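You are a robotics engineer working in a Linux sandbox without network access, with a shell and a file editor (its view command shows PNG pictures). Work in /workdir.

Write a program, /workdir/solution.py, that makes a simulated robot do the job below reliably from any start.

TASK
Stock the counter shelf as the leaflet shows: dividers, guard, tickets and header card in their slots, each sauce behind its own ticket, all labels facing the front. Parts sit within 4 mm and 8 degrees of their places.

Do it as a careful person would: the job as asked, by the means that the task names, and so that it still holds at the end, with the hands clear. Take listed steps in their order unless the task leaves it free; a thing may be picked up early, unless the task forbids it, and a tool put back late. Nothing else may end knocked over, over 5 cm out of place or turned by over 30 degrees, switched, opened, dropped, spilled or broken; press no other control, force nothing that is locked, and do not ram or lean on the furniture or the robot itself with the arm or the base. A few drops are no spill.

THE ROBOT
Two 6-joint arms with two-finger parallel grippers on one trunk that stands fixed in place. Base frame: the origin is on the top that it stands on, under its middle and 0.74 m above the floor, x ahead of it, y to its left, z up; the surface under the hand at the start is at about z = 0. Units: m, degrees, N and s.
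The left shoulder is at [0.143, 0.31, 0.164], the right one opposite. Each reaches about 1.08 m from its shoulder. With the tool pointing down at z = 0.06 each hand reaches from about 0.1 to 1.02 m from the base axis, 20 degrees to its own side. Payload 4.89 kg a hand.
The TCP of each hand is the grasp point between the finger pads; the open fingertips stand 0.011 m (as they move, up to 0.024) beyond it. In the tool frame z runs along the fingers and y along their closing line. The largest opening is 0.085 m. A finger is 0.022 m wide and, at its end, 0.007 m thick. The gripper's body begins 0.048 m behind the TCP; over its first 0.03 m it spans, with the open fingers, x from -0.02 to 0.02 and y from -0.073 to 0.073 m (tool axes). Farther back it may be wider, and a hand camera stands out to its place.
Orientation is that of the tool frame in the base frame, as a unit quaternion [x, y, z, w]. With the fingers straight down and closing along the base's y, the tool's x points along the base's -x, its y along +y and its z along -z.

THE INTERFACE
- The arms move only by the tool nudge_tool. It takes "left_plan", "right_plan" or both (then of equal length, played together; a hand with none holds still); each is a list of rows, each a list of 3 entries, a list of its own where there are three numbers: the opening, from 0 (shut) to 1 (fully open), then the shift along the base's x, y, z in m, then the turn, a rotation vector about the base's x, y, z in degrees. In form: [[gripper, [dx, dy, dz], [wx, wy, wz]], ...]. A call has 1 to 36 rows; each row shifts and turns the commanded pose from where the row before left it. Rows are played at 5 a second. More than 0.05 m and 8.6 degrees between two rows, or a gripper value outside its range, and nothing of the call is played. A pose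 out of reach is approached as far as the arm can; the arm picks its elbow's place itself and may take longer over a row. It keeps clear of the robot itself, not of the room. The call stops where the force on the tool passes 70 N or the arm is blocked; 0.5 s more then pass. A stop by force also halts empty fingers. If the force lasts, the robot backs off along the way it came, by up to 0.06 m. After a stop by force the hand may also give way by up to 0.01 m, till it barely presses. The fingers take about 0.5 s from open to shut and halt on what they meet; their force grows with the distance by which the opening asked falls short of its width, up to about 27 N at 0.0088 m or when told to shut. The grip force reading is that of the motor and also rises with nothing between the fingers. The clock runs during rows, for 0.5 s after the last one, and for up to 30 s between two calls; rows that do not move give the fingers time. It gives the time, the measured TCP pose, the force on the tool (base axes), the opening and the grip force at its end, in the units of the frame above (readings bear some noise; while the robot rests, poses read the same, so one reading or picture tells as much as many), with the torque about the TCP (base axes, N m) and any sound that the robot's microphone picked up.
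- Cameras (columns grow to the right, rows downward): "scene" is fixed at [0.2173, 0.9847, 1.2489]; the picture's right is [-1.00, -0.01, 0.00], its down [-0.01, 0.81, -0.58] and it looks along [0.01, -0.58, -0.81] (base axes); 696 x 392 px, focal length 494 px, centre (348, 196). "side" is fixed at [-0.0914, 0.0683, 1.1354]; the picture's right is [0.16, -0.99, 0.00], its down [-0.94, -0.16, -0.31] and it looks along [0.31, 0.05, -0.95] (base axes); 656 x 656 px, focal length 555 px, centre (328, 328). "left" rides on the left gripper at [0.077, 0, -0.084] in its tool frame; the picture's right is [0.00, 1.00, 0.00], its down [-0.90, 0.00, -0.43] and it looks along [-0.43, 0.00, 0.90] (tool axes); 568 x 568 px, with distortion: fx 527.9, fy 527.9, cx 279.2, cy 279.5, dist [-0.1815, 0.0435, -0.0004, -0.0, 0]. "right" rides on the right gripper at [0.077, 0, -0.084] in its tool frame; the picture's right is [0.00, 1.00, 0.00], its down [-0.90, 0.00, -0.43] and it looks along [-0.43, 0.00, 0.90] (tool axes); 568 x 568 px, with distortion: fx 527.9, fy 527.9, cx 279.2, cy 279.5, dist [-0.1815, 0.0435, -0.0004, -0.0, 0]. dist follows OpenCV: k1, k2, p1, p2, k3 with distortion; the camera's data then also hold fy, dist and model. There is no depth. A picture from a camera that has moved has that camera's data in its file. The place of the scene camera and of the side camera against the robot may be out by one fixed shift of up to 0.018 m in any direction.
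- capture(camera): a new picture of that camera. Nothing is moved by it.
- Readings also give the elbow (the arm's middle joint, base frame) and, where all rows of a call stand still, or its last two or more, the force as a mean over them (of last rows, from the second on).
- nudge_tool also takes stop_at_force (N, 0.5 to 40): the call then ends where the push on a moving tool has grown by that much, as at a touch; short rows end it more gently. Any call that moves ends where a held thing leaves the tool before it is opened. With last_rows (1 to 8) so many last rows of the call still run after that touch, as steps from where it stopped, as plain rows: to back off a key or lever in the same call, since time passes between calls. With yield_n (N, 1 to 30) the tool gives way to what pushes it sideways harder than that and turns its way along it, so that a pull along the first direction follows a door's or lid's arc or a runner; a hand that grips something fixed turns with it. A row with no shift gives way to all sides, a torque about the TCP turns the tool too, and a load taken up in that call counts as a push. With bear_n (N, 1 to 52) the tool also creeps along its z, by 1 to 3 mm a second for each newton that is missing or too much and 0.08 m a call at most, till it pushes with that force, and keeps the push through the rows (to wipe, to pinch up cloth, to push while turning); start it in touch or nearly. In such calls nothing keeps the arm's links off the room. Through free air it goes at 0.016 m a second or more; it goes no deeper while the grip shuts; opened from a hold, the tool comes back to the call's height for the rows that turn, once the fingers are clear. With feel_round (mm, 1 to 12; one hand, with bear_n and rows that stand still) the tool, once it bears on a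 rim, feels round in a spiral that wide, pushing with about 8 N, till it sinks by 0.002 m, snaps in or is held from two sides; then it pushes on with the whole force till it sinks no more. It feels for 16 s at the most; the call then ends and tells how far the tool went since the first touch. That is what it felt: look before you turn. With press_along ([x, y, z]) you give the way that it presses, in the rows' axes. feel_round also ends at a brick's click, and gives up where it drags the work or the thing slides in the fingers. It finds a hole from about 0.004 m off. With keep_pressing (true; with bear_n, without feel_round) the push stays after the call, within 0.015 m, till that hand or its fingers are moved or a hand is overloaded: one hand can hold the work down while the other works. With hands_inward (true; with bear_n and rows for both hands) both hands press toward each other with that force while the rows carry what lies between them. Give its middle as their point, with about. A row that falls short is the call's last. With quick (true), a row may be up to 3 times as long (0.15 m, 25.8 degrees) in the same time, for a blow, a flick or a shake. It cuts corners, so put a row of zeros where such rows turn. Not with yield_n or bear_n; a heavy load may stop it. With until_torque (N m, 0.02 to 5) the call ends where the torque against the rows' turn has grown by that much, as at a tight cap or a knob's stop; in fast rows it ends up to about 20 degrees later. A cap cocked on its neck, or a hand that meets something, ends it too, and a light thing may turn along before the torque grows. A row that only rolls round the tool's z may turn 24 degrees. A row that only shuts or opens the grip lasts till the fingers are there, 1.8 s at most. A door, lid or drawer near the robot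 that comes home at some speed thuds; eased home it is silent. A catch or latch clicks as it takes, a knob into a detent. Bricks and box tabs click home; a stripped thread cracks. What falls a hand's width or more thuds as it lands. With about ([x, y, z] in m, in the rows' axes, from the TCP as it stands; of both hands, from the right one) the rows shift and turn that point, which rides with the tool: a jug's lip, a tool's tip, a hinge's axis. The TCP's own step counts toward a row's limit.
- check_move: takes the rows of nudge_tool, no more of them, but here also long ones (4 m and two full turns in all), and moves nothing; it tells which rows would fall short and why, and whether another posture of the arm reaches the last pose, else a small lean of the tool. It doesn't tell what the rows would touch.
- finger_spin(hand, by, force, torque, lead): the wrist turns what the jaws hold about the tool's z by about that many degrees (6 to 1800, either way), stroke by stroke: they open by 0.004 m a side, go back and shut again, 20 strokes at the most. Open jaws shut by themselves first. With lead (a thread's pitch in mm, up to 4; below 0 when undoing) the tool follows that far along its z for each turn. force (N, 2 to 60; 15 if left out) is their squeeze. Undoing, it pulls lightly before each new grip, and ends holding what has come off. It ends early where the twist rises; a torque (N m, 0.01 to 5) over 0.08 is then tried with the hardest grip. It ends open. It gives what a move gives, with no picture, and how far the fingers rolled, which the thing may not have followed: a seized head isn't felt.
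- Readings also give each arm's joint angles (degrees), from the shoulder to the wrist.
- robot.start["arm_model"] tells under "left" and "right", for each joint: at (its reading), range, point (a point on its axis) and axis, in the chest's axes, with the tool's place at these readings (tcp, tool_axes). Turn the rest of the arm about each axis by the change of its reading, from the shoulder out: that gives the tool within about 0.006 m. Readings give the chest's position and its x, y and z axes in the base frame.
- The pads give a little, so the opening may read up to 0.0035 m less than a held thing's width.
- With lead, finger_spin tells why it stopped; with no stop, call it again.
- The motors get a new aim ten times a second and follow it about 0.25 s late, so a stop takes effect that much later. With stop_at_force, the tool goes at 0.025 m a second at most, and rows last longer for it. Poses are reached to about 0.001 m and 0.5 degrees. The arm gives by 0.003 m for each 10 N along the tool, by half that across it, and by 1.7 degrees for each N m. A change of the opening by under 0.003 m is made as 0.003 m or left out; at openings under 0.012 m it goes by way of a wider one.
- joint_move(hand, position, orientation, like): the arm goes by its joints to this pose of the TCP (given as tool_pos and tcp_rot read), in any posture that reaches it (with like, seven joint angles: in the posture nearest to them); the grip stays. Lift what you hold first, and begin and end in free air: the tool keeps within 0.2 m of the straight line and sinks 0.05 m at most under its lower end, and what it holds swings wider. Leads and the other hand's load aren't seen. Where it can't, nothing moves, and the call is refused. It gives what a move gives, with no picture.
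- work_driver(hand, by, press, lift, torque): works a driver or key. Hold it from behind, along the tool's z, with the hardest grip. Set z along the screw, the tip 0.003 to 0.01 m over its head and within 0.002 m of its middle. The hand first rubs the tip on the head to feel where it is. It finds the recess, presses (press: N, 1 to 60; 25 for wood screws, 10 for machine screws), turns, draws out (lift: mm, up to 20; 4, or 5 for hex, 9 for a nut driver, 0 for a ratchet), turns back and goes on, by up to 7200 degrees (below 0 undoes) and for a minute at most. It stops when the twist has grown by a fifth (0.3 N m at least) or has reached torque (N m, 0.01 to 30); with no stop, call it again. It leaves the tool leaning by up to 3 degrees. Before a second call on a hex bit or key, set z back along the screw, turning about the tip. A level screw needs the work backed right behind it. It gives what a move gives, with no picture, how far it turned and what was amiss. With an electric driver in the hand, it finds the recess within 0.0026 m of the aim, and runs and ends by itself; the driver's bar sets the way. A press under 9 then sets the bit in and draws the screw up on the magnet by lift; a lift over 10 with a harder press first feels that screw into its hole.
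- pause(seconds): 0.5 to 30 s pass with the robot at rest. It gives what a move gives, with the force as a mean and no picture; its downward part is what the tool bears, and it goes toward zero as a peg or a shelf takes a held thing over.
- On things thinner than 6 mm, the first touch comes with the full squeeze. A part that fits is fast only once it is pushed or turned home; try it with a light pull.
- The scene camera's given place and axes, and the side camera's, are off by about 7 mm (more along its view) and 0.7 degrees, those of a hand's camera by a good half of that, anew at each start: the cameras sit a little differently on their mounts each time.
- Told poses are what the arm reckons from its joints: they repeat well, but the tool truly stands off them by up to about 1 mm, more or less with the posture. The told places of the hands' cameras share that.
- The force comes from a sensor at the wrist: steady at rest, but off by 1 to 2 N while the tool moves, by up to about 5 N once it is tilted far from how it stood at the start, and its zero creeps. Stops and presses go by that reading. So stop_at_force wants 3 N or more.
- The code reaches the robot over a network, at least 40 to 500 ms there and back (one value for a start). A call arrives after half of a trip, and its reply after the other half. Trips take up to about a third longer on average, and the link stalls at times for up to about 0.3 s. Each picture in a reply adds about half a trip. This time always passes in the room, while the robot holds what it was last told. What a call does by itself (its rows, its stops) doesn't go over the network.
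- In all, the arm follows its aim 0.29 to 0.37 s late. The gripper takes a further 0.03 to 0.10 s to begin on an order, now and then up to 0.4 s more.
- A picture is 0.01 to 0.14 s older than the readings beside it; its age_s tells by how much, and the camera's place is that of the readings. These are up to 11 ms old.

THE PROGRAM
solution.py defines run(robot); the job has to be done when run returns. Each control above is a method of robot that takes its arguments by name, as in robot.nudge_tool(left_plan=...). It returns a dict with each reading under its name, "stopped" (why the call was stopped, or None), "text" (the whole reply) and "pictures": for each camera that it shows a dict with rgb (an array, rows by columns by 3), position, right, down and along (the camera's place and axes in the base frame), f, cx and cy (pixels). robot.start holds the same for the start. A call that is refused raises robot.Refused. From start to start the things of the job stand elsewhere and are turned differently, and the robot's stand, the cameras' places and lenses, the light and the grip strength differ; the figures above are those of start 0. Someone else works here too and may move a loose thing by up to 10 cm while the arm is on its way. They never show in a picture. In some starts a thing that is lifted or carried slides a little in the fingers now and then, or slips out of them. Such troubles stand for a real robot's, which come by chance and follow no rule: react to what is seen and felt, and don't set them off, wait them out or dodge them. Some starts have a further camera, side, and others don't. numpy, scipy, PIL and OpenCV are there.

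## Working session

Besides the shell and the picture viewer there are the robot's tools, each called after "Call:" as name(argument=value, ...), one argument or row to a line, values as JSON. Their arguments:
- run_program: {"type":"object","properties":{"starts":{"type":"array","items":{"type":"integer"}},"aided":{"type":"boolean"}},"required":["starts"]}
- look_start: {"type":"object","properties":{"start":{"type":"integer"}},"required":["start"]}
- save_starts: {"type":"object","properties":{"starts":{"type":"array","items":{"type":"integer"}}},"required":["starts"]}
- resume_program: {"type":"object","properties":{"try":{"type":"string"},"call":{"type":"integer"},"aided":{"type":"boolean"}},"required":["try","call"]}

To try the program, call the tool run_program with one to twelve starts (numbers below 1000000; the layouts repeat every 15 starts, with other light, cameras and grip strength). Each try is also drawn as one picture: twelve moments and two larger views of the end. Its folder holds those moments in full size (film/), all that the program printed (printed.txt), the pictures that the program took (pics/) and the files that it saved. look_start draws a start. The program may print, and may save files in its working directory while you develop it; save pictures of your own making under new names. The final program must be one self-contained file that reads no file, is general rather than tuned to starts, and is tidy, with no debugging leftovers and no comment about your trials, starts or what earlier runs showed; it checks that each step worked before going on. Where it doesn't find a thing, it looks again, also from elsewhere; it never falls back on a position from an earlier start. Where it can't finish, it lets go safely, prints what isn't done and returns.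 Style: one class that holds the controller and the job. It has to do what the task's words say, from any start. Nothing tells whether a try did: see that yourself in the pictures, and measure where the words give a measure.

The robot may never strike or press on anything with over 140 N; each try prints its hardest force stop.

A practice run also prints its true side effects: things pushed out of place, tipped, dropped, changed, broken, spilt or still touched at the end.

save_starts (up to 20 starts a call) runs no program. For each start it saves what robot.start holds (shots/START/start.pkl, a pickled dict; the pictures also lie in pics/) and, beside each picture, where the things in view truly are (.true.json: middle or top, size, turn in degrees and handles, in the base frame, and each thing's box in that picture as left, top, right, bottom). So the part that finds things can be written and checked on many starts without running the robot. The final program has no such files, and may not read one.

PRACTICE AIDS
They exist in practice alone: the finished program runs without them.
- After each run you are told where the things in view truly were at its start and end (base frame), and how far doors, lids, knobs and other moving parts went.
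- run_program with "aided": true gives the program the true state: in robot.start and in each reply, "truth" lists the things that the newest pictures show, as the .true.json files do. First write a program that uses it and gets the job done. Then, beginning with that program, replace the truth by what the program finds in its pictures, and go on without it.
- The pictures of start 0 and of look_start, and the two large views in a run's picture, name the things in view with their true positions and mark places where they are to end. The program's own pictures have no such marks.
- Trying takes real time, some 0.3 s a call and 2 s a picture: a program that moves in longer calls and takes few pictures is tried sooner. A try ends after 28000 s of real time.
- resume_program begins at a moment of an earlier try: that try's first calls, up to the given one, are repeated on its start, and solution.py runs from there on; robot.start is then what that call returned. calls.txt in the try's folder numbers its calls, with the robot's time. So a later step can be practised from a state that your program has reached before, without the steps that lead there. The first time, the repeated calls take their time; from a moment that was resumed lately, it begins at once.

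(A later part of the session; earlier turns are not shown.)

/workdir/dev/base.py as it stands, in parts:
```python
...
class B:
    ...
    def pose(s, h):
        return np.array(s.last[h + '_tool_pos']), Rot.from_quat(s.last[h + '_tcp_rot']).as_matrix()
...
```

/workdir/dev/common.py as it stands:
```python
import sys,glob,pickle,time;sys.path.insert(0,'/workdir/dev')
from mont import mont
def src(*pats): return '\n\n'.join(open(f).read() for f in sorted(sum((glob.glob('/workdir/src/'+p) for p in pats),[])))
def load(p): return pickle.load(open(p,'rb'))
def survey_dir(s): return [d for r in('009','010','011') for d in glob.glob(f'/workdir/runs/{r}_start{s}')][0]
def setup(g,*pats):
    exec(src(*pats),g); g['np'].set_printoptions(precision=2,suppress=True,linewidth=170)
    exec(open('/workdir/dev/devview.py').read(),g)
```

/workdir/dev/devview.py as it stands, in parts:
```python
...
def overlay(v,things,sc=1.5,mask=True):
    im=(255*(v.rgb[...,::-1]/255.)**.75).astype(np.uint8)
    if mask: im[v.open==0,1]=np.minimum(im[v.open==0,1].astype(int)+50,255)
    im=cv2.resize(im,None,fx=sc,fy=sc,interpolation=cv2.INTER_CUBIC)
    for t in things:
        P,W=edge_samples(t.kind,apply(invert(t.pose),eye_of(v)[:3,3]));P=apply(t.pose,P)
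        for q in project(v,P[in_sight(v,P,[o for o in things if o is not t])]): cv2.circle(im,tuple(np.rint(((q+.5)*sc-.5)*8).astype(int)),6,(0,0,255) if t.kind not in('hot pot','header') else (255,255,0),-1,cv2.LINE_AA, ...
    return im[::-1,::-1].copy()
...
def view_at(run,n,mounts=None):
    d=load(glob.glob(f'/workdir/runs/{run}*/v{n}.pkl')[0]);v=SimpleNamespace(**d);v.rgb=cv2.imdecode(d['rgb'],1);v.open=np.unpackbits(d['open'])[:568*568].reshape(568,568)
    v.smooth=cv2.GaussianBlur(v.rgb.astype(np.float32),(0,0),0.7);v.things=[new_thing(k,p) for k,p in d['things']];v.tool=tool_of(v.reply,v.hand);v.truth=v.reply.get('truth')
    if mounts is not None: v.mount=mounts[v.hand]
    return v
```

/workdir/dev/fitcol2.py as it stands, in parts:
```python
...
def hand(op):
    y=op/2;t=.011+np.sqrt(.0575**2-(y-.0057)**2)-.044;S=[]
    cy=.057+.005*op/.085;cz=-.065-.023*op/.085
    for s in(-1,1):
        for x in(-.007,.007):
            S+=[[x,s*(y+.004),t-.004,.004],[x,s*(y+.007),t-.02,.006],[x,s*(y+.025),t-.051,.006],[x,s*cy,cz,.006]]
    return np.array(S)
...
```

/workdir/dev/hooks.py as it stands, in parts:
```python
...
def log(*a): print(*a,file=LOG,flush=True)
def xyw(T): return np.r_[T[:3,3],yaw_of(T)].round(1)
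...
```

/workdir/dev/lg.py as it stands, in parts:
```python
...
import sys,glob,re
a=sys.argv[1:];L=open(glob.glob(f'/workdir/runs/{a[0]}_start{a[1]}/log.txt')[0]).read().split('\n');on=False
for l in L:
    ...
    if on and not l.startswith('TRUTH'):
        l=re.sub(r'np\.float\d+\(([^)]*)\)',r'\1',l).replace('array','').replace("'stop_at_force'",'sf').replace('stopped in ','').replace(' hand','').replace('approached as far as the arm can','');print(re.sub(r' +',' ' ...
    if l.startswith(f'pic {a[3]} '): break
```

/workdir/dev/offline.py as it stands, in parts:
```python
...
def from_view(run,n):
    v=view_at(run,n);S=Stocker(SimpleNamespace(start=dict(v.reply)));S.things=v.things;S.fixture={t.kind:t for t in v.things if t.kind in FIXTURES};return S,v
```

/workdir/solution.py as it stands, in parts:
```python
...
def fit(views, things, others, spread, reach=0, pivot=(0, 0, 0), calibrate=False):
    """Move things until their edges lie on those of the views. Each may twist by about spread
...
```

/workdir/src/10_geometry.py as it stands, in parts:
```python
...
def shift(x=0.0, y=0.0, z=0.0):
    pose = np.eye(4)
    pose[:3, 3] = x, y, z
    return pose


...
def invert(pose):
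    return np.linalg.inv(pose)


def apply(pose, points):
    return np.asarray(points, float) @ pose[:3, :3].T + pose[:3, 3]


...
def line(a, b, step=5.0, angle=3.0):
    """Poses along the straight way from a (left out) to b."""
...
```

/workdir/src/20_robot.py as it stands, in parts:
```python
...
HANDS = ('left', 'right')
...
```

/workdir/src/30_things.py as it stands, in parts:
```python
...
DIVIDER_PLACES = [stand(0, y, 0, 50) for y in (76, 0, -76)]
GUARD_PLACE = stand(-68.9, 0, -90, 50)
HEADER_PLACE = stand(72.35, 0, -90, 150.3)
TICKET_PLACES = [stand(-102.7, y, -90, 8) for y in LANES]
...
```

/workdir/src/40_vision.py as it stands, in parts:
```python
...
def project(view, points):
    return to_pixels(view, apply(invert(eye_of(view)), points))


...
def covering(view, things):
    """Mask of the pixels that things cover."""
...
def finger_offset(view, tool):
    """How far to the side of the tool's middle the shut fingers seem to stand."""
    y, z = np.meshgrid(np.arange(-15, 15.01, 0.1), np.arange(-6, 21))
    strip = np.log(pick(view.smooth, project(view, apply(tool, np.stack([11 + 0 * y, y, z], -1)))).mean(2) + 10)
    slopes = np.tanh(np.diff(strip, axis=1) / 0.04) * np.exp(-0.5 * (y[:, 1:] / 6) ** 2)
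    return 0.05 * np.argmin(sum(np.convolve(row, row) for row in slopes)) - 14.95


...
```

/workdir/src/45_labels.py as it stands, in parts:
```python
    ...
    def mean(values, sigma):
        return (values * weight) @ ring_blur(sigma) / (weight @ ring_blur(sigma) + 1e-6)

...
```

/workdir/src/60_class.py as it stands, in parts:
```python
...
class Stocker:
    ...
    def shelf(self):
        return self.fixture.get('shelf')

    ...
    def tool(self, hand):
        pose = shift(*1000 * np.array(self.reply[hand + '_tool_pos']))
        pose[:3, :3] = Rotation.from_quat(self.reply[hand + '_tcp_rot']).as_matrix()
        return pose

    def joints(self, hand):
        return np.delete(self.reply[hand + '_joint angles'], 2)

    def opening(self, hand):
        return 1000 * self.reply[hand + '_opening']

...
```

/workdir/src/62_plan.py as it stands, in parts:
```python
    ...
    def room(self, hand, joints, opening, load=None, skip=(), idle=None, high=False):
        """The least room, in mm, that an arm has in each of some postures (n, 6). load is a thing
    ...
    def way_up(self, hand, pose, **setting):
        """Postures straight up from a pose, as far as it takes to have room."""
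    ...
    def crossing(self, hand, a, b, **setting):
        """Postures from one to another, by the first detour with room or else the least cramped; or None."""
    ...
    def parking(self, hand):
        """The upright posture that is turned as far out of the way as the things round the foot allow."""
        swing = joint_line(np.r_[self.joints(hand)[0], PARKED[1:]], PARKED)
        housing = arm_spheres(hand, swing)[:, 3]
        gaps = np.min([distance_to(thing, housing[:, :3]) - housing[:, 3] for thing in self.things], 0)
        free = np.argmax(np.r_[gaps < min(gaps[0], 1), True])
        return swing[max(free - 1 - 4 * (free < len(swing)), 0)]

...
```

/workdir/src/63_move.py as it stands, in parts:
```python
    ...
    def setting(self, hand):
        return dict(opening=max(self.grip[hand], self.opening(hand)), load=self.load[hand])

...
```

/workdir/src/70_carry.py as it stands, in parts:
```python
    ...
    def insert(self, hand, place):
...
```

```bash
cd /workdir; cat > /tmp/a.py <<'E'
import sys;sys.path.insert(0,'/workdir/dev')
from offline import *
for s,n in ((10,57),(11,54),(12,56),(14,68),(2,43),(8,65),(9,51)):
    S,v=from_view(f'018_start{s}',n);print('==',s,n,'shelf',xyw(S.shelf.pose))
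    for h in HANDS:
        S.grip[h]=S.opening(h);st=S.setting(h);q=S.joints(h);up=S.way_up(h,S.aim[h],**st);g=S.parking(h)
        print(h,q.round(),S.tool(h)[:3,3].round(),'room',S.room(h,q[None],**st),'up',len(up),'ends',S.room(h,np.array([up[-1],g]),high=True,**st),'cross',S.crossing(h,up[-1],g,**st) is not None)
E
python3 /tmp/a.py
```

```text
== 10 57 shelf [ 337.9 -129.1    0.1   -0.2]
left [ 82.   5.  87.  96. 109.  81.] [  83. -125.  352.] room [37.] up 1 ends [37. 37.] cross True
right [ 29. -11. 140. 128.  90. -61.] [ 271. -150.   88.] room [-31.49] up 1 ends [-31.82  37.  ] cross False
== 11 54 shelf [338.7  19.3   0.    0.3]
left [ 31.  -9. 138. 127.  85. -46.] [268. 113.  97.] room [-40.53] up 8 ends [24.85 37.  ] cross True
right [ 75.   4. 127. 153. 111.  41.] [145.  79. 158.] room [37.] up 1 ends [28.54 37.  ] cross True
== 12 56 shelf [339.1 -31.1   0.1  -0.1]
left [ 82.  -3.  95.  93. 110.  86.] [ 74. -55. 351.] room [37.] up 1 ends [37. 37.] cross True
right [ 39. -11. 124. 117.  86. 129.] [270. -52. 190.] room [23.97] up 1 ends [24.3 37. ] cross False
== 14 68 shelf [338.8  70.7   0.1   0.3]
left [ 74. -20. 142. 131. 118.  72.] [130. 108. 158.] room [37.] up 1 ends [29.2 37. ] cross True
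right [83. -6. 57. 53. 95. 28.] [ -8. -40. 594.] room [-0.77] up 1 ends [-0.72 37.  ] cross True
== 2 43 shelf [289.4 120.6   0.    0. ]
left [ -6. -40. 138.  96.  60. -97.] [290. 189. 216.] room [37.] up 1 ends [37. 37.] cross True
right [ 48.  12. 116. 128.  89.  48.] [292.  43.  97.] room [3.63] up 2 ends [ 3.75 37.  ] cross False
== 8 65 shelf [338.8 -30.4  -0.2  -0.6]
left [ 84.  -6.  57.  50.  98. -21.] [ -0.  51. 591.] room [17.17] up 1 ends [16.9 37. ] cross True
right [ 76. -12. 136. 132. 119.  75.] [129. -65. 158.] room [37.] up 1 ends [28.79 37.  ] cross False
== 9 51 shelf [338.3 -30.4  -0.1   0. ]
left [ 80.  -8. 100.  96. 109.  79.] [ 84. -33. 349.] room [37.] up 1 ends [37. 37.] cross True
right [ 42.   1. 130. 132.  89. 131.] [270. -50.  90.] room [-2.34] up 1 ends [-2.23 37.  ] cross False
```

```bash
cd /workdir; cat > dev/seg.py <<'E'
# seg.py run kind [starts]: the log of the insertions of a kind
import sys,glob,re
run,kind=sys.argv[1:3]
for d in sorted(glob.glob(f'/workdir/runs/{run}_start*')):
    if sys.argv[3:] and d.split('start')[1] not in sys.argv[3:]: continue
    on=False
    for l in open(d+'/log.txt'):
        l=l.rstrip()
        if l.startswith('> insert '+kind) or l.startswith('> set_down '+kind): on=True;print('==',d[-10:])
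        if on and not l.startswith(('TRUTH','pic','>')) and not ('op 8' in l):
            l=re.sub(r'np\.float\d+\(([^)]*)\)',r'\1',l).replace('array','').replace("'stop_at_force'",'sf').replace('stopped in ','').replace(' hand','').replace(' play ','')
            l=re.sub(r'\{.bear_n.*\}','FEEL',l);l=re.sub(r' op [\d.]+','',l);l=re.sub(r' +',' ',l).replace('[ ','[').replace('-0. ','0 ').replace('0. ','0 ').replace(' ]',']');print(l[:150])
        if l.startswith(('< insert','< set_down','!!')): on=False
E
python3 dev/seg.py 018 guard 4 8 9 10 11 14
```

```text
== 18_start10
 refit [54] shelf 0.83 [-2.28 -0.74 -0.03 0 0 -0.03]
 refit [55] shelf 0.88 [1.41 -3.49 -0.51 -0.06 -0.02 0.14]
 refit [55] guard 0.89 [-0.6 0 -0.54 0 0.26 0]
 grasp change [-0.7 0 -0.64 0 0.26 0]
< sight_plate guard (([-0.1, 0.2, -0.4]), 0.4, 0)
r n2 t613 [269. -148.9 144.5] err [0.2 -0.2 0.7] [0.13 -0.09 -0.43] F [0.4 0.2 0.1] T [-0.07, 0.05, 0.0] {sf: 5}
r n41 t621 [269. -148.9 83.8] err [0.2 0 13.6] [-0.03 0.07 -0.27] F [-0.3 -0.4 0] T [0.02, -0.01, 0.02] {sf: 3} row 34 (right): touch
r n1 t634 [269.2 -148.9 97.4] err [1.9 -1.2 -9.6] [-0.16 1.3 0.64] F [0 0.2 1.1] T [-0.05, 0.03, -0.05] FEEL row 2 (right): it sank and bears again, o
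r n3 t635 [271.1 -150.1 84.6] err [0 0 3.2] [0 0 0.] F [-0.2 0.1 0.7] T [-0.04, -0.02, -0.05] {sf: 3} row 3 (right): touch
r n1 t637 [271.1 -150.1 87.8] err [0 0 -0.1] [0 0 0.] F [-0.2 -0.1 0] T [-0.01, -0.03, 0.0]
r n1 t639 [271.1 -150.1 87.8] err [0 0 -0.1] [0 0 0.] F [-0.1 -0.1 -0.1] T [-0.01, 0.0, 0.0] {sf: 10}
 refit [56] shelf 0.87 [1.33 -3.53 -0.52 -0.06 0.01 0.19]
 refit [56] guard 0.97 [0.61 0 0.48 0.02 0.08 -0.01]
< insert guard (([-1. , 1.6, 0.1]), -0.2, 0)
== 18_start11
 refit [43] shelf 0.84 [-0.98 0.48 0 0 0 -0.07]
 refit [44] shelf 0.9 [0.15 -2.74 -0.75 0 -0.04 0.13]
 refit [44] guard 0.85 [-0.71 0 -4.39 0 0.01 0]
 grasp change [-0.7 -0.1 -4.39 0 0.01 0]
< sight_plate guard (([0.5, 1.2, -0.3]), -0.3, 0)
r n1 t422 [269.6 20 148.9] err [-0.3 -0.6 0.2] [0.28 -0.18 -0.32] F [0.2 0.5 -0.3] T [-0.07, 0.02, 0.02] {sf: 5}
r n41 t432 [269.6 20 88.8] err [0.3 -0.3 4.2] [0.12 -0.18 -0.15] F [0 0.5 0.8] T [-0.14, -0.01, 0.04] {sf: 3} row 4 (right): touch
r n1 t434 [269.9 19.7 93.] err [0.1 0 0] [0.08 -0.08 0] F [0 0.8 0.2] T [-0.11, 0.0, 0.02]
r n13 t438 [269.9 19.7 153.] err [-0.5 -0.3 -0.1] [0.08 -0.08 0] F [-0.1 0.4 -0.4] T [-0.06, -0.03, 0.0] {sf: 10}
 refit [45] shelf 0.87 [0.19 -2.76 -0.94 -0.03 -0.02 0.12]
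 refit [45] guard 0.89 [0.17 -0.03 0.58 0.15 0.07 -0.03]
< insert guard (([-0.6, 1.3, 0]), -0.0, 0)
== 18_start14
 refit [50] shelf 0.84 [3.55 -0.23 0.04 0 0 0]
 refit [51] shelf 0.91 [-1.69 1.14 -0.4 0.04 -0.07 -0.13]
 refit [51] guard 0.95 [-3.33 0 1.81 0 -0.16 0]
 grasp change [-3.33 -0.1 1.71 0 -0.16 0]
< sight_plate guard (([0.2, 0.2, 1.]), -0.2, 0)
l n2 t567 [270.8 85.6 143.6] err [0.5 2. 1.9] [0.08 -0.09 0.65] F [0.3 -0.4 -0.2] T [0.05, 0.06, 0.02] {sf: 5}
l n42 t569 [270.8 85.6 81.8] err [0.5 1.9 55.8] [0.24 -0.09 0.65] F [0.8 -0.6 0.4] T [0.09, 0.08, 0.02] {sf: 3} row 8 (left): touch
l n1 t576 [271.3 87.5 137.6] err [0.6 -0.2 -21.] [-8.76 0.26 -0.17] F [0.3 1.2 1.6] T [-0.11, 0.01, 0.03] FEEL row 2 (left): it sank and bears again, 
l n24 t577 [271.9 87.3 80.9] err [0 0.1 35.8] [0 0 0.] F [0.2 0.6 0.9] T [-0.1, 0.02, 0.02] {sf: 3} row 3 (left): touch
l n1 t583 [271.9 87.4 116.7] err [-3. -1.7 -6.2] [1.7 0.31 -1.49] F [0.5 1.1 0.7] T [-0.14, 0.1, -0.01] FEEL row 2 (left): it sank and bears again, or
l n20 t584 [268.9 85.7 81.5] err [0.1 0 29.] [0 0 0.] F [0.5 0.6 0.4] T [-0.17, 0.03, 0.0] {sf: 3} row 3 (left): touch
l n8 t587 [269. 85.7 147.5] err [-0.4 0 -0.6] [0.16 0 0] F [0.2 -0.3 -0.8] T [0.02, 0.05, 0.0] {sf: 15}
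 refit [52] shelf 0.71 [-0.09 0.28 0.04 0 0 0.09]
 refit [53] shelf 0.9 [-1.55 0.84 -0.53 0.07 -0.06 -0.21]
 refit [53] guard 0.92 [0.66 0 1.7 0 -3.14 0]
 grasp change [0.65 -0.1 1.6 0 -3.14 0]
< sight_plate guard (([0 , 1. , 1.3]), 0.2, 10)
l n6 t592 [270.8 84.4 142.9] err [0.1 -0.2 -0.8] [0.02 -0.26 0.07] F [0.1 -0.2 -0.3] T [0.02, 0.01, 0.02] {sf: 5}
l n40 t594 [270.8 84.4 83.7] err [0.3 -0.7 52.8] [-0.06 -0.18 0.16] F [-0.3 -0.4 0.8] T [-0.01, -0.06, 0.04] {sf: 3} row 6 (left): touch
l n1 t600 [271.1 83.7 136.5] err [-0.9 0.9 -21.] [-5.51 0.32 -0.4] F [0.3 -0.4 -0.1] T [0.14, 0.05, 0.02] FEEL row 2 (left): it sank and bears again, 
l n23 t602 [270.2 84.6 81.4] err [0.2 0 28.3] [0.32 0 0] F [0.2 -0.3 1.4] T [0.15, 0.05, 0.01] {sf: 3} row 7 (left): touch
l n1 t611 [270.4 84.6 109.7] err [-0.5 0.2 -22.8] [7.21 -0.24 0.07] F [0.3 -1.4 0.7] T [0.13, 0.04, -0.02] FEEL row 2 (left): it sank and bears again,
l n3 t612 [269.9 84.8 83.3] err [0 0 3.6] [0 0 0.] F [0.4 -1.2 0.6] T [0.18, 0.0, 0.0] {sf: 3} row 3 (left): touch
l n1 t614 [269.9 84.8 86.9] err [0 0 0.] [0 0 0.] F [0.5 -1. 0.1] T [0.15, 0.05, 0.02]
l n1 t615 [269.9 84.8 86.9] err [0 0 -0.] [0 0 0.] F [0.5 -1.1 -0.1] T [0.16, 0.05, 0.03] {sf: 10}
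 refit [54] shelf 0.89 [-1.55 0.88 -0.25 0.02 -0.04 -0.2]
 refit [54] guard 0.92 [-0.89 0.02 0.35 -0.12 -0.02 0.01]
< insert guard (([0.7, 0.3, -0.1]), 0.3, 0)
== 018_start4
 refit [48] shelf 0.84 [-0.1 -0.97 -0.09 0 0 0.02]
 refit [49] shelf 0.89 [1.03 3.01 -1.04 0.03 0 -0.08]
 refit [49] guard 0.9 [0.88 0 0.2 0 0.17 0]
 grasp change [0.88 0 0.1 0 0.17 0]
< sight_plate guard (([-0.4, -0.5, -0.6]), -0.4, 0)
r n2 t491 [218.8 32.6 143.7] err [0.1 -0.1 0] [0.1 -0.11 0.63] F [-0.8 0.6 0.9] T [-0.13, -0.11, 0.0] {sf: 5}
r n41 t499 [218.8 32.6 83.5] err [0.4 0.5 14.] [0.26 -0.11 0.63] F [0.2 1.1 1.4] T [-0.19, 0.01, -0.01] {sf: 3} row 33 (right): touch
r n1 t503 [219.2 33.1 97.5] err [1.3 -0.4 -10] [-0.25 0.57 -0.49] F [0.1 1.1 1.7] T [-0.12, 0.0, -0.01] FEEL row 2 (right): it sank and bears again, o
r n3 t504 [220.5 32.7 83.6] err [0 0 3.9] [0 0 0.] F [-0.1 1. 1.2] T [-0.12, -0.04, -0.02] {sf: 3} row 2 (right): touch
r n1 t506 [220.5 32.7 87.5] err [-0.1 0 0] [0 0 0.] F [-0.3 1.3 0.9] T [-0.21, -0.05, 0.0]
r n12 t510 [220.5 32.7 147.5] err [-0.4 -0.3 0] [0 0 0.] F [-0.7 1.5 0.5] T [-0.25, -0.11, 0.0] {sf: 10}
 refit [50] shelf 0.86 [0.94 3.09 -1.16 0 0.05 -0.01]
 refit [50] guard 0.93 [-0.13 0 0.61 0.02 0.08 -0.01]
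< insert guard (([-1.2, -0.3, -0.2]), 0.0, 0)
== 018_start8
 refit [48] shelf 0.82 [-0.38 -0.07 -0.02 0 0 0]
 refit [49] shelf 0.84 [2.66 2.06 -0.86 -0.03 0.03 0.17]
 refit [49] guard 0.81 [1.57 0 -0.68 0 0.14 0]
 grasp change [1.47 0 -0.78 0 0.14 0]
< sight_plate guard (([-0.6, -0.8, -1.5]), -0.3, 0)
r n2 t544 [268. -48.8 145.] err [0.2 -0.7 0.2] [0.11 0.06 -0.02] F [-0.2 -0.1 -0.2] T [-0.01, -0.05, 0.0] {sf: 5}
r n41 t552 [268. -48.8 84.8] err [0.4 -0.8 13.4] [0.11 0.06 -0.02] F [-0.3 0 0.4] T [-0.04, -0.04, 0.0] {sf: 3} row 33 (right): touch
r n1 t557 [268.4 -49.6 98.2] err [1.3 1.5 -10] [0 0 0.41] F [-0.1 0.1 1.1] T [-0.07, -0.01, 0.0] FEEL row 2 (right): it sank and bears again, or is he
r n3 t558 [269.7 -48.1 85.] err [0 0 3.2] [0 0 0.] F [-0.1 0.2 0.1] T [0.03, -0.02, 0.01] {sf: 3} row 3 (right): touch
r n1 t560 [269.7 -48.1 88.2] err [0 0 -0.1] [0 0 0.] F [-0.3 0.4 0.1] T [-0.08, -0.05, 0.0]
r n12 t564 [269.7 -48.1 148.2] err [0.4 0.4 0] [0 0 0.] F [-0.3 -0.1 0] T [0.0, -0.07, -0.01] {sf: 10}
 refit [50] shelf 0.81 [2.65 2.1 -0.98 -0.03 0.02 0.19]
 refit [50] guard 0.91 [-0.92 0 0.85 -0.05 -0.17 0.01]
< insert guard (([-1.9, -0.9, 0.1]), -0.3, 0)
== 018_start9
 refit [48] shelf 0.77 [-2.76 0.25 0.06 0 0 0.08]
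 refit [49] shelf 0.83 [-0.64 1.02 -1.01 -0.02 -0.02 0.06]
 refit [49] guard 0.79 [-0.2 0 -2.42 0 -1.17 0]
 grasp change [-0.2 0 -2.32 0 -1.17 0]
< sight_plate guard (([0.5, -1.1, -0.2]), 0.2, 1)
r n1 t575 [269.5 -50.8 145.7] err [0.6 0.2 -0.5] [0.01 0.06 0.15] F [-0.1 0.4 0.2] T [-0.07, -0.03, 0.0] {sf: 5}
r n40 t585 [269.5 -50.8 86.2] err [0.6 0.3 3.4] [0.01 0.06 0.15] F [0.1 0.4 0.4] T [0.01, -0.01, -0.02] {sf: 3} row 4 (right): touch
r n1 t587 [270.1 -50.5 89.6] err [0 0 0.] [0 0 0.] F [0.5 0.1 0.3] T [-0.02, 0.07, 0.0]
r n1 t588 [270.1 -50.5 89.6] err [0 0 0.] [0 0 0.] F [0.2 0.2 0.2] T [-0.03, 0.03, 0.0] {sf: 10}
 refit [50] shelf 0.79 [-0.66 0.97 -1.26 -0.07 0.02 0.06]
 refit [50] guard 0.87 [-1.01 -0.04 0.69 0.12 0.1 0.01]
< insert guard (([-0.6, -0.5, 0.1]), 0.0, 0)
```

```bash
cd /workdir; for k in header divider; do python3 dev/seg.py 018 $k | grep -E "==|FEEL|refit|< insert|!!" | awk '/==/{printf "\n%s ",$2;n=0} /refit/{n++; if(n==1){$1="";$2="";$3="";printf "%s",$0}} /FEEL/{match($0,/err \[[^]]*\] \[[^]]*\]/);printf " FEEL %s",substr($0,RSTART+4,RLENGTH-4)} /< insert/{$1="";$2="";$3="";printf " ->%s",$0}'; done; grep -h "^mount" runs/018*/log.txt
```

```text
18_start10    0.88 [1.41 -0.98 0.23 0 0 -0.05] FEEL [-1.9 -1.1 -15.9] [-0.97 -0.32 0.16] ->   (([2. , 1.8, -0.9]), -0.2, 0)
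18_start11    0.92 [0.29 -0.39 0.03 0 0 0.02] ->   (([1. , 1.2, -0.1]), 0.1, 0)
18_start12    0.87 [1.65 -1.31 -0.15 0 0 0.01] ->   (([1.9, -0.8, -1.3]), -0.1, 3)
18_start14    0.89 [-1.02 -0.72 0.06 0 0 0.11] FEEL [1.9 0.1 -16.1] [0.57 -0.11 0.32] ->   (([-2.2, 1.1, -0.1]), 0.2, 0)
018_start4    0.89 [-0.46 0.67 -0.03 0 0 0.08] FEEL [4.4 2. -13.3] [-0.24 3.65 0.32] ->   (([-2.5, -0.1, -0.1]), 0.0, 3)
018_start8    0.83 [0.15 -0.69 0.09 0 0 -0.11] ->   (([-1. , -1.2, -0.4]), -0.3, 0)
018_start9    0.87 [1.46 1.07 0 0 0 -0.11] FEEL [-2.5 -1.7 -16.2] [0.08 -0.08 0.16] ->   (([2.9, 0.1, -0.3]), -0.1, 0)
18_start10    0.82 [-0.2 0.82 -0.16 0 0 0.02] FEEL [-1.1 -2.7 -5.5] [0 -1.83 0.46] FEEL [1.5 -0.8 -5.3] [0.58 1.49 -0.68] ->   (([0 , 2. , 0.4]), -0.1, 0)
18_start10    0.87 [-0.1 0.14 0.1 0 0 -0.05] FEEL [-0.3 -2.6 -10.1] [-0.11 0 0.11] ->   (([0.1, 2.3, 0.1]), -0.2, 0)
18_start10    0.86 [0.09 0.5 -0.06 0 0 0.02] FEEL [-1. -2.4 -10.1] [-0.46 0.23 0.12] ->   (([0 , 2.7, 0.5]), -0.1, 0)
18_start11    0.79 [0.17 0.16 -0.03 0 0 0] ->   (([0.5, 1.4, 0.4]), 0.0, 0)
18_start12    0.72 [-0.8 1.17 0.09 0 0 -0.01] FEEL [-4.1 -1.4 -9.3] [0.8 -0.11 2.18] ->   (([-1.7, 0 , 0.6]), -0.2, 0)
18_start12    0.75 [0.19 0.21 0.08 0 0 0.02] ->   (([-2.2, 0.1, 0.7]), -0.1, 0)
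18_start12    0.77 [0.25 0.41 0.04 0 0 0.05] FEEL [-4.4 0.1 -7.3] [0 -0.11 0.11] ->   (([-0.9, 0.4, 1.]), -0.1, 0)
18_start14    0.74 [0.13 -1.71 -0.05 0 0 -0.01] FEEL [-2.3 0 -5.1] [-0.01 -1.95 -2.18] FEEL [-5.2 0.1 -0.6] [0.56 0.1 0.7] FEEL [-1.6 2.1 -10.4] [1.03 -1.25 -0.48] ->   (([-1.2, -1.5, 0.7]), 0.0, 0)
18_start14    0.81 [-0.09 2.8 0.03 0 0 0.04] ->   (([-1.6, 1.4, 0.3]), 0.0, 0)
18_start14    0.76 [-0.25 0.19 -0.02 0 0 0] FEEL [-0.6 -1.2 -9.9] [-0.46 0 0.12] ->   (([-1.6, 1.5, 0.4]), 0.1, 0)
018_start2    0.73 [-0.14 0.47 0 0 0 -0.05] FEEL [0 -2. -10.] [-0.34 0 -0.46] ->   (([2.3, 1.7, 0.6]), -0.1, 0)
018_start2    0.83 [0.04 -1.41 0 0 0 0.07] ->   (([0.7, 0.2, 0.5]), 0.0, 0)
018_start2    0.79 [-0.24 0.57 0 0 0 0.01] FEEL [-0.3 -1.6 -3.] [1.26 -0.11 -0.01] ->   (([0.5, 0.6, 0.6]), 0.0, 0)
018_start4    0.79 [-0.03 -1.13 -0.14 0 0 0] ->   (([-0.2, -1.4, 0.4]), -0.1, 0)
018_start4    0.78 [0.27 0.3 0 0 0 0.01] FEEL [-1.3 1.4 -8.3] [-0.92 -0.11 -0.11] ->   (([0 , -0.9, -0.1]), -0.1, 0)
018_start4    0.64 [-0.14 1.01 -0.01 0 0 0.01] ->   (([-0.7, -0.1, 0.2]), -0.1, 0)
018_start8    0.68 [-0.2 -0.58 -0.07 0 0 -0.02] ->   (([-0.9, -1.6, 0.3]), -0.2, 0)
018_start8    0.83 [0.01 0.42 -0.02 0 0 0.04] ->   (([-1.5, -1.1, 0.2]), -0.2, 0)
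018_start8    0.77 [0.17 0.87 -0.01 0 0 0.02] ->   (([-1.7, -0.5, 0.5]), -0.2, 0)
018_start9    0.71 [-0.02 1.4 0.02 0 0 -0.06] FEEL [0.2 -1.8 -10] [0.23 -0.12 0.57] ->   (([0.9, 0.9, 0.5]), -0.1, 0)
018_start9    0.87 [-0.17 -2.83 -0.04 0 0 0.08] FEEL [0 1.1 -10.2] [0.11 0.11 0.11] ->   (([0.9, -2. , 0.4]), -0.0, 0)
018_start9    0.79 [-0.07 0.21 -0.04 0 0 0.07] FEEL [0.3 0.9 -10.1] [0.34 0 -0.57] ->   (([1.1, -1.5, 0.2]), 0.0, 0)mount left [-1.62 -1.46  1.5   0.33 -0.14 -0.24] shelf [ 338.7 -131.1   -0.    -0.1]
mount right [ 1.85 -5.48 -0.56 -0.3  -0.06 -0.09] shelf [ 339.  -128.8   -0.    -0.1]
mount left [-1.26  0.42 -4.51  0.39  0.27  0.02] shelf [338.7  19.2  -0.1   0.1]
mount right [1.53 1.31 2.8  0.   0.12 0.11] shelf [338.9  21.2  -0.1   0. ]
mount left [ 0.09 -2.4  10.06  0.04 -0.08  0.5 ] shelf [340.1 -29.9  -0.   -0.1]
mount right [ 1.95 -3.    2.58 -0.03 -0.6  -0.01] shelf [337.8 -31.4  -0.   -0.1]
mount left [-1.12 -0.9  -8.07 -0.37  0.26 -0.43] shelf [340.   70.4   0.1   0.2]
mount right [ 3.43  0.74 -0.75 -0.16  0.42  0.21] shelf [337.4  70.2   0.1   0. ]
mount left [ 1.11  0.67 -0.89 -0.25  0.05 -0.34] shelf [288.1 119.3   0.1   0. ]
mount right [-4.82  1.65 -3.96 -0.41  0.12  0.11] shelf [289.7 121.    0.   -0. ]
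mount left [ 5.48  3.18 -3.28  0.15  0.12 -0.02] shelf [288.2  71.9   0.   -0. ]
mount right [ 1.54  3.86 -2.9  -0.09 -0.16  0.24] shelf [288.1  69.8  -0.   -0.1]
mount left [ 1.9  -0.1   3.68 -0.23 -0.14  0.4 ] shelf [338.8 -29.2  -0.1  -0. ]
mount right [ -3.34   1.6  -11.37   0.01   0.21  -0.04] shelf [337.2 -31.2  -0.2  -0.2]
mount left [ 2.25  0.69  0.27 -0.41 -0.24 -0.12] shelf [337.2 -30.   -0.1   0. ]
mount right [-3.93 -0.74 -4.89  0.14  0.2   0.2 ] shelf [339.9 -30.5  -0.1  -0.1]
```

```bash
cd /workdir; cat > dev/ins.py <<'E'
import sys,re;sys.path.insert(0,'/workdir/dev')
from offline import *
def dataset(run):
    D=[]
    for d in sorted(glob.glob(f'/workdir/runs/{run}_start*')):
        L=open(d+'/log.txt').read().split('\n');cur=None
        for l in L:
            if l.startswith('> insert'): cur=dict(run=d.split('/')[-1],kind=l.split()[2],pics=[],end=None)
            if not cur: continue
            if l.startswith('pic'): cur['pics'].append(int(l.split()[1]))
            if l.startswith(' play') and 'touch' in l and 'op 8' not in l:
                a=[np.array(x.split(),float) for x in re.findall(r'\[([-\d. ]+)\]',l)[:3]];cur['end']=a[0]+a[1];cur['F']=a[2]
            if l.startswith('< insert'): D.append(cur);cur=None
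            elif l.startswith('!!'): cur=None
    return D
PL={'divider':DIVIDER_PLACES,'guard':[GUARD_PLACE],'header':[HEADER_PLACE],'ticket':TICKET_PLACES}
def case(c):
    v=view_at(c['run'],c['pics'][0]);sh=v.things[0];g=v.load[1];P=v.tool@invert(g)
    pl=min([t for t in v.things if t.kind==c['kind']],key=lambda t:np.linalg.norm(t.pose-P));pl.pose=P
    place=min(PL[c['kind']],key=lambda p:np.linalg.norm((sh.pose@p-P)[:2,3]))
    return v,sh,pl,g,place
E
cat > /tmp/a.py <<'E'
exec(open('/workdir/dev/ins.py').read())
D=dataset('018')+dataset('017');R={}
for c in D:
    out=[]
    for mode in range(5):
        v,sh,pl,g,place=case(c);piv=place[:3,3]+[0,0,10]
        sp=[[1.5,1.5,.3,0,0,.3],[2,2,4,0,0,.4],[2,2,4,.5,.5,.4],[2,2,4,0,0,.4],[2,2,4,0,0,.4]][mode]
        (n,m),=fit([v],[sh],v.things,sp,10,piv if mode else (0,0,0))
        if mode>=3:
            # local: only near the plane of the plate
            w=25 if mode==3 else 45
            mask=covering(v,[]);G=sh.pose@place
            pts=apply(G,[(x,y,z) for x in(-160,160) for y in(-w,w) for z in(0,10)]);q=project(v,pts)
            pts=apply(G,[(x,y,z) for x in np.linspace(-170,170,20) for y in(-w,w) for z in(0,10)]);q=project(v,pts);q=q[np.abs(q).max(1)<1500]
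            cv2.fillConvexPoly(mask,cv2.convexHull(q.astype(np.int32)),1);v.open=v.open&mask
            (n,m),=fit([v],[sh],v.things,[.1,1,.1,0,0,.3] if abs(place[0,0])>.5 else [1,.1,.1,0,0,.3],0,piv)
        G=sh.pose@place;out.append(apply(invert(G@shift(*g[:3,3])),c['end'])[1])
    R.setdefault(c['kind'],[]).append(out)
    if c['kind']!='ticket': print(c['run'],c['kind'],v.hand[0],c['pics'][0],np.round(out,1))
for k,r in R.items(): print(k,np.mean(r,0),np.std(r,0))
E
python3 /tmp/a.py
```

```text
018_start10 divider r 38 [-2.8 -2.9 -3.  -3.3 -3.2]
018_start10 divider r 42 [-2.2 -2.3 -2.3 -2.3 -2.4]
018_start10 divider r 46 [-2.7 -2.6 -2.6 -2.5 -2.5]
018_start10 header r 50 [-1.8 -2.2 -2.4 -2.2 -2.2]
018_start10 guard r 54 [2.1 2.2 2.2 2.2 2.2]
018_start11 divider r 32 [-1.2 -1.2 -1.5 -1.4 -1.5]
018_start11 header r 39 [-0.7 -0.7 -0.9 -0.8 -0.8]
018_start11 guard r 43 [0.4 0.4 0.4 0.4 0.4]
018_start12 divider r 32 [-0.7 -0.7 -0.9 -0.5 -0.5]
018_start12 divider r 36 [-0.7 -1.  -1.  -1.1 -1.1]
018_start12 divider r 40 [-0.7 -0.7 -0.6 -0.6 -0.6]
018_start12 header r 44 [-0.1  0.1  0.1  0.2  0.1]
018_start14 divider r 32 [0.8 0.7 0.7 0.7 0.7]
018_start14 divider r 38 [-0.5 -0.6 -0.4 -0.5 -0.5]
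018_start14 divider r 42 [-0.6 -0.9 -0.5 -0.6 -0.6]
018_start14 header r 46 [2.6 2.4 2.4 2.3 2.3]
018_start14 guard l 50 [-0.8 -0.9 -1.  -0.9 -0.9]
018_start2 divider r 32 [-1.5 -1.5 -2.1 -1.5 -1.5]
018_start2 divider r 36 [-0.3 -0.3 -0.3 -0.3 -0.3]
018_start2 divider r 40 [-1.8 -1.6 -1.5 -1.4 -1.4]
018_start4 divider r 32 [1.2 1.1 0.8 0.9 0.9]
018_start4 divider r 36 [2.  2.  2.1 2.  1.9]
018_start4 divider r 40 [ 0.1 -0.6  0.4 -0.6 -0.6]
018_start4 header r 44 [4.3 4.1 4.  4.1 4.1]
018_start4 guard r 48 [1.7 1.7 1.7 1.7 1.7]
018_start8 divider r 32 [1.  1.  0.2 1.  1. ]
018_start8 divider r 36 [0.7 0.7 0.  0.8 0.9]
018_start8 divider r 40 [-0.1 -0.2  0.1 -0.3 -0.3]
018_start8 header r 44 [0.3 0.2 0.2 0.2 0.2]
018_start8 guard r 48 [1.7 1.7 1.6 1.7 1.7]
018_start9 divider r 32 [-0.9 -0.9 -0.9 -0.9 -0.9]
018_start9 divider r 36 [1.3 1.4 1.3 1.4 1.4]
018_start9 divider r 40 [1.2 1.3 1.4 1.4 1.4]
018_start9 header r 44 [-2.5 -3.2 -3.5 -3.5 -3.5]
018_start9 guard r 48 [0.6 0.6 0.6 0.6 0.7]Traceback (most recent call last):
  File "/tmp/a.py", line 17, in <module>
    G=sh.pose@place;out.append(apply(invert(G@shift(*g[:3,3])),c['end'])[1])
                               ~~~~~^^^^^^^^^^^^^^^^^^^^^^^^^^^^^^^^^^^^
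  File "<string>", line 58, in apply
ValueError: matmul: Input operand 0 does not have enough dimensions (has 0, gufunc core with signature (n?,k),(k,m?)->(n?,m?) requires 1)
```

```bash
cd /workdir; cat > /tmp/a.py <<'E'
exec(open('/workdir/dev/ins.py').read())
D=dataset('018');I=[];N=[]
for c in D:
    if (c['run'][9:],c['pics'][0]) in (('10',42),('10',50),('10',54),('4',44),('9',44),('4',36)):
        v,sh,pl,g,place=case(c);fit([v],[sh],v.things,[1.5,1.5,.3,0,0,.3],10)
        im=overlay(v,[sh,pl],3,False);I.append(im[200:1500,500:1200]);N.append(c['run'][9:]+c['kind'])
cv2.imwrite('/tmp/m.png',cv2.resize(np.vstack([np.hstack(I[:3]),np.hstack(I[3:])]),None,fx=.75,fy=.75,interpolation=cv2.INTER_AREA));print(N)
E
python3 /tmp/a.py
```

```text
['10divider', '10header', '10guard', '4divider', '4header', '9header']
```

View /tmp/m.png

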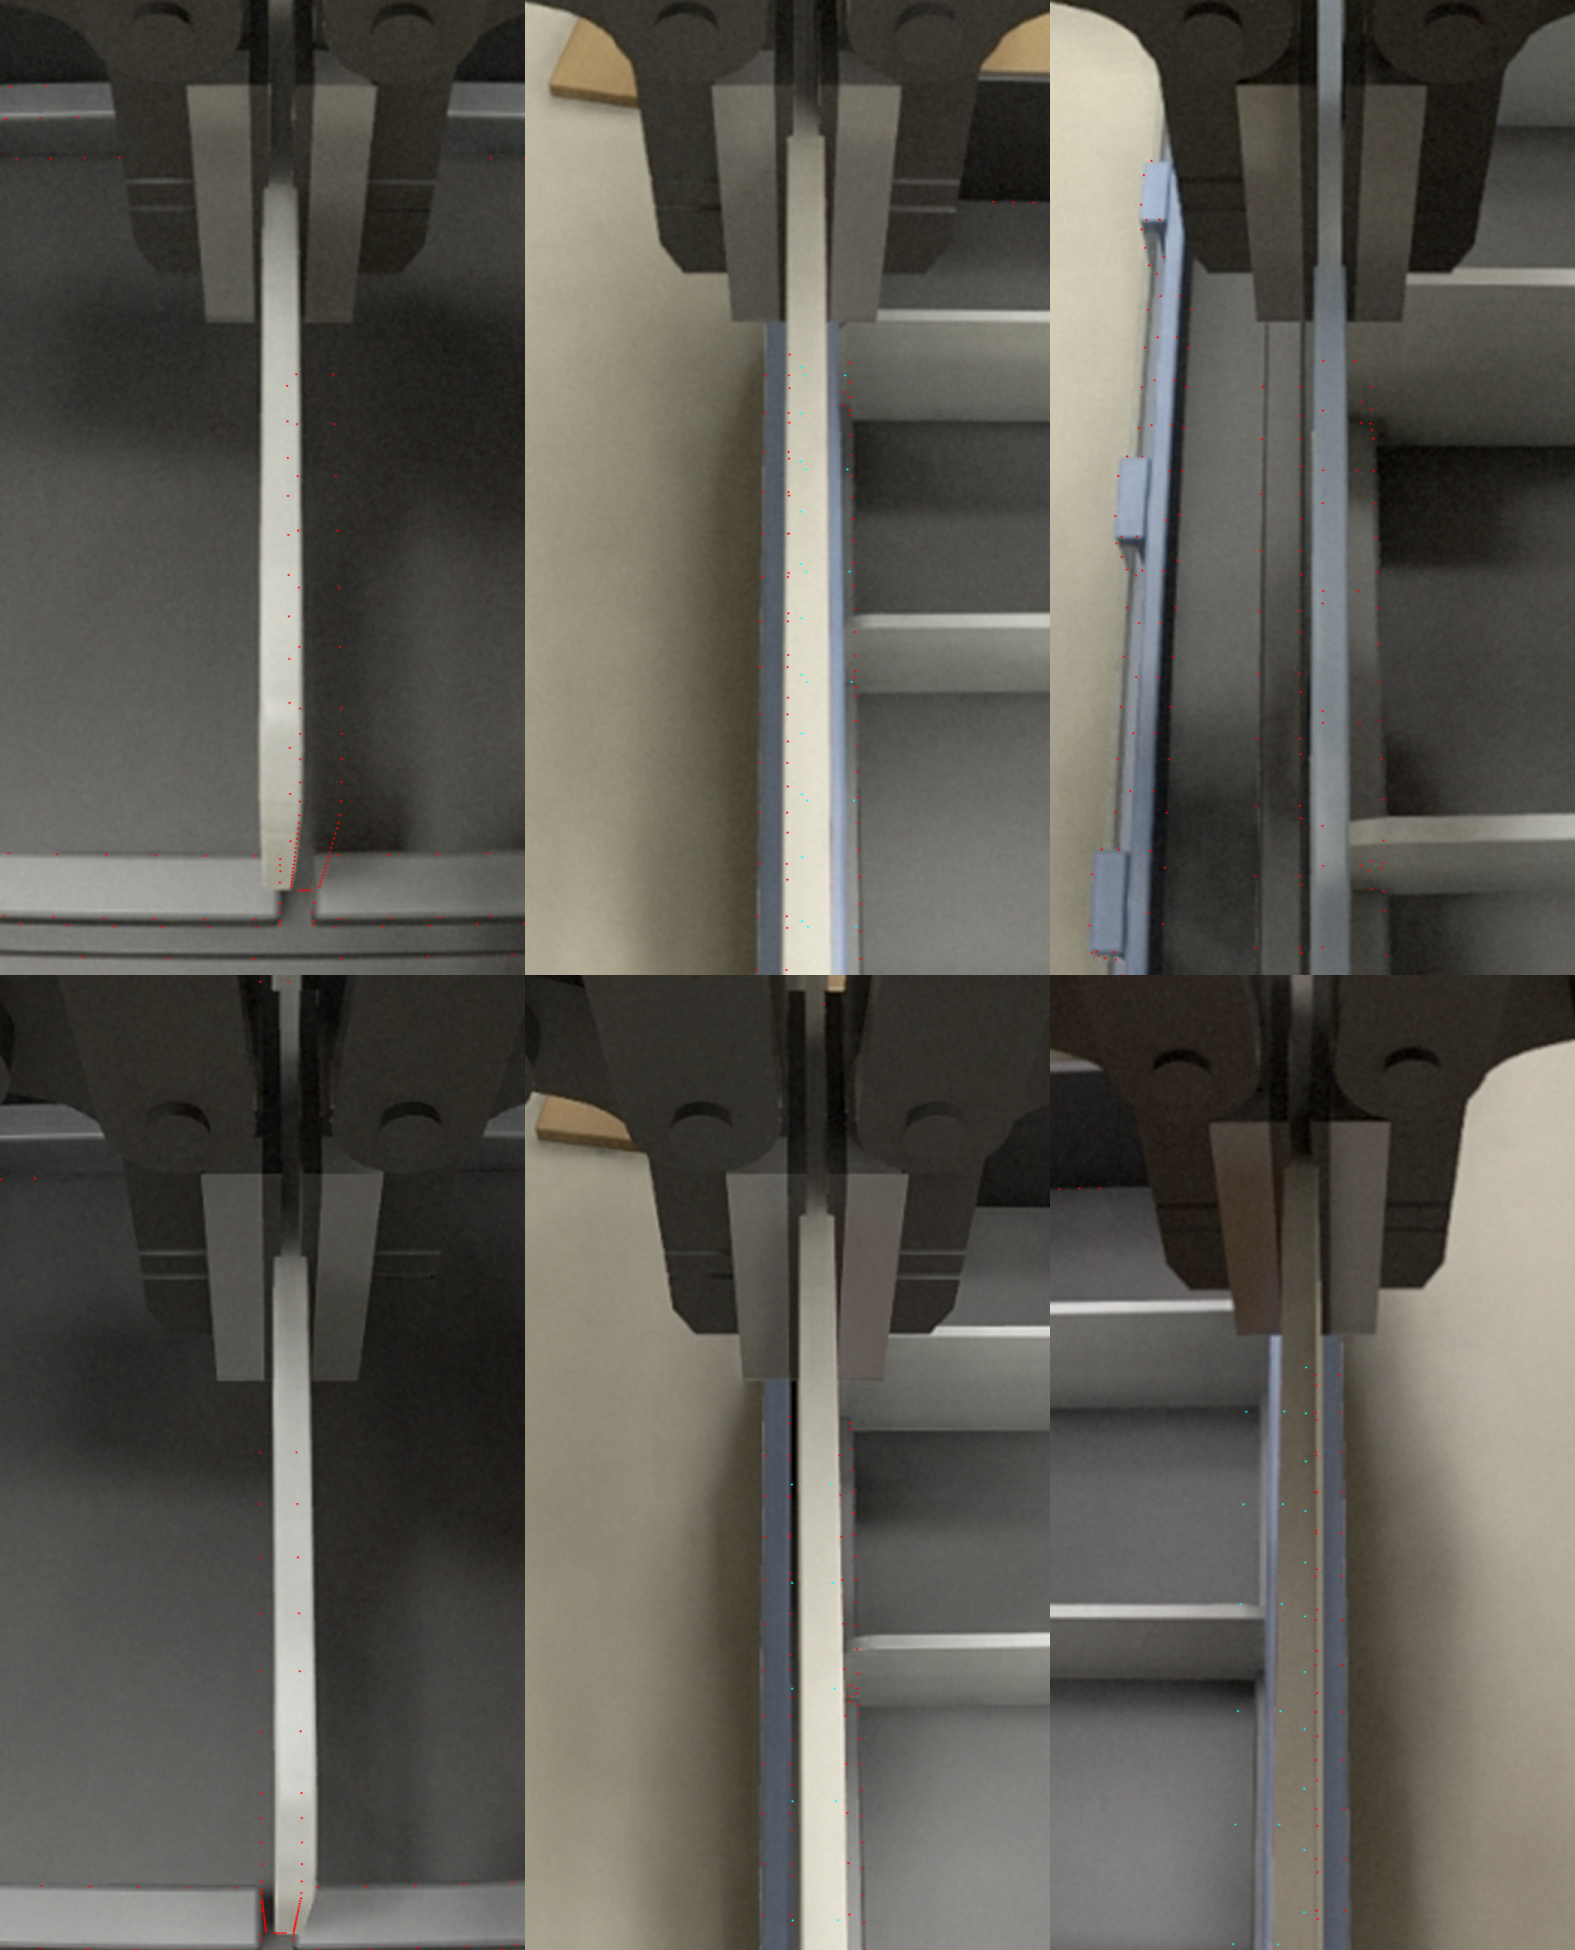

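```bash
cd /workdir; cat > /tmp/a.py <<'E'
exec(open('/workdir/dev/ins.py').read())
D=dataset('018');I=[]
for run in sorted({c['run'] for c in D}):
    v=view_at(run,21);w=view_at(run,32);a=finger_offset(v,v.tool);m0=v.mount.copy();v.mount=w.mount if w.hand==v.hand else v.mount
    print(run,v.hand,round(v.reply[v.hand+'_opening'],4),'first',round(a,2),m0,'after',round(finger_offset(v,v.tool),2),v.mount,[round(finger_offset(x,x.tool),1) for x in [view_at(run,c['pics'][0]) for c in D if c['run']==run] if x.hand=='right'])
    im=overlay(v,[],2,False);q=project(v,apply(v.tool,[[11,0,-6],[11,0,20]]));q=1135-((q+.5)*2-.5)
    cv2.line(im,tuple(q[0].astype(int)),tuple(q[1].astype(int)),(0,0,255));I.append(im[100:700,400:780])
cv2.imwrite('/tmp/m.png',np.vstack([np.hstack(I[:4]),np.hstack(I[4:8])]))
E
python3 /tmp/a.py
```

```text
018_start10 left 0.0 first 1.05 [-0.57 -1.46  1.5   0.33 -0.14 -0.24] after 1.05 [-0.57 -1.46  1.5   0.33 -0.14 -0.24] [np.float64(2.6), np.float64(2.7), np.float64(2.8), np.float64(1.2), np.float64(0.9), np.float64(0.8)]
018_start11 right 0.0 first -0.4 [1.13 1.31 2.8  0.   0.12 0.11] after 0.0 [1.53 1.31 2.8  0.   0.12 0.11] [np.float64(1.6), np.float64(0.6), np.float64(0.2), np.float64(0.6)]
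018_start12 right 0.0 first -1.3 [ 0.65 -3.    2.58 -0.03 -0.6  -0.01] after -0.05 [ 1.95 -3.    2.58 -0.03 -0.6  -0.01] [np.float64(0.8), np.float64(0.9), np.float64(0.8), np.float64(-0.6)]
018_start14 right 0.0 first -1.3 [ 2.13  0.74 -0.75 -0.16  0.42  0.21] after 0.0 [ 3.43  0.74 -0.75 -0.16  0.42  0.21] [np.float64(1.4), np.float64(0.9), np.float64(0.7), np.float64(2.2), np.float64(-0.2)]
018_start2 right 0.0 first 1.1 [-3.72  1.65 -3.96 -0.41  0.12  0.11] after 0.0 [-4.82  1.65 -3.96 -0.41  0.12  0.11] [np.float64(-1.8), np.float64(0.3), np.float64(-1.9), np.float64(0.3), np.float64(0.0), np.float64(-2.4)]
018_start4 right 0.0 first 0.5 [ 2.04  3.86 -2.9  -0.09 -0.16  0.24] after 0.0 [ 1.54  3.86 -2.9  -0.09 -0.16  0.24] [np.float64(-1.6), np.float64(-1.3), np.float64(0.5), np.float64(1.3), np.float64(-0.7), np.float64(-0.2), np.float64(-0.6), np.float64(-0.2)]
018_start8 right 0.0 first -0.1 [ -3.44   1.6  -11.37   0.01   0.21  -0.04] after 0.0 [ -3.34   1.6  -11.37   0.01   0.21  -0.04] [np.float64(0.9), np.float64(-0.5), np.float64(-0.2), np.float64(-0.5), np.float64(1.0)]
018_start9 right 0.0 first 1.55 [-2.38 -0.74 -4.89  0.14  0.2   0.2 ] after 0.0 [-3.93 -0.74 -4.89  0.14  0.2   0.2 ] [np.float64(-0.9), np.float64(-1.9), np.float64(-1.9), np.float64(-2.5), np.float64(-0.4)]
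```

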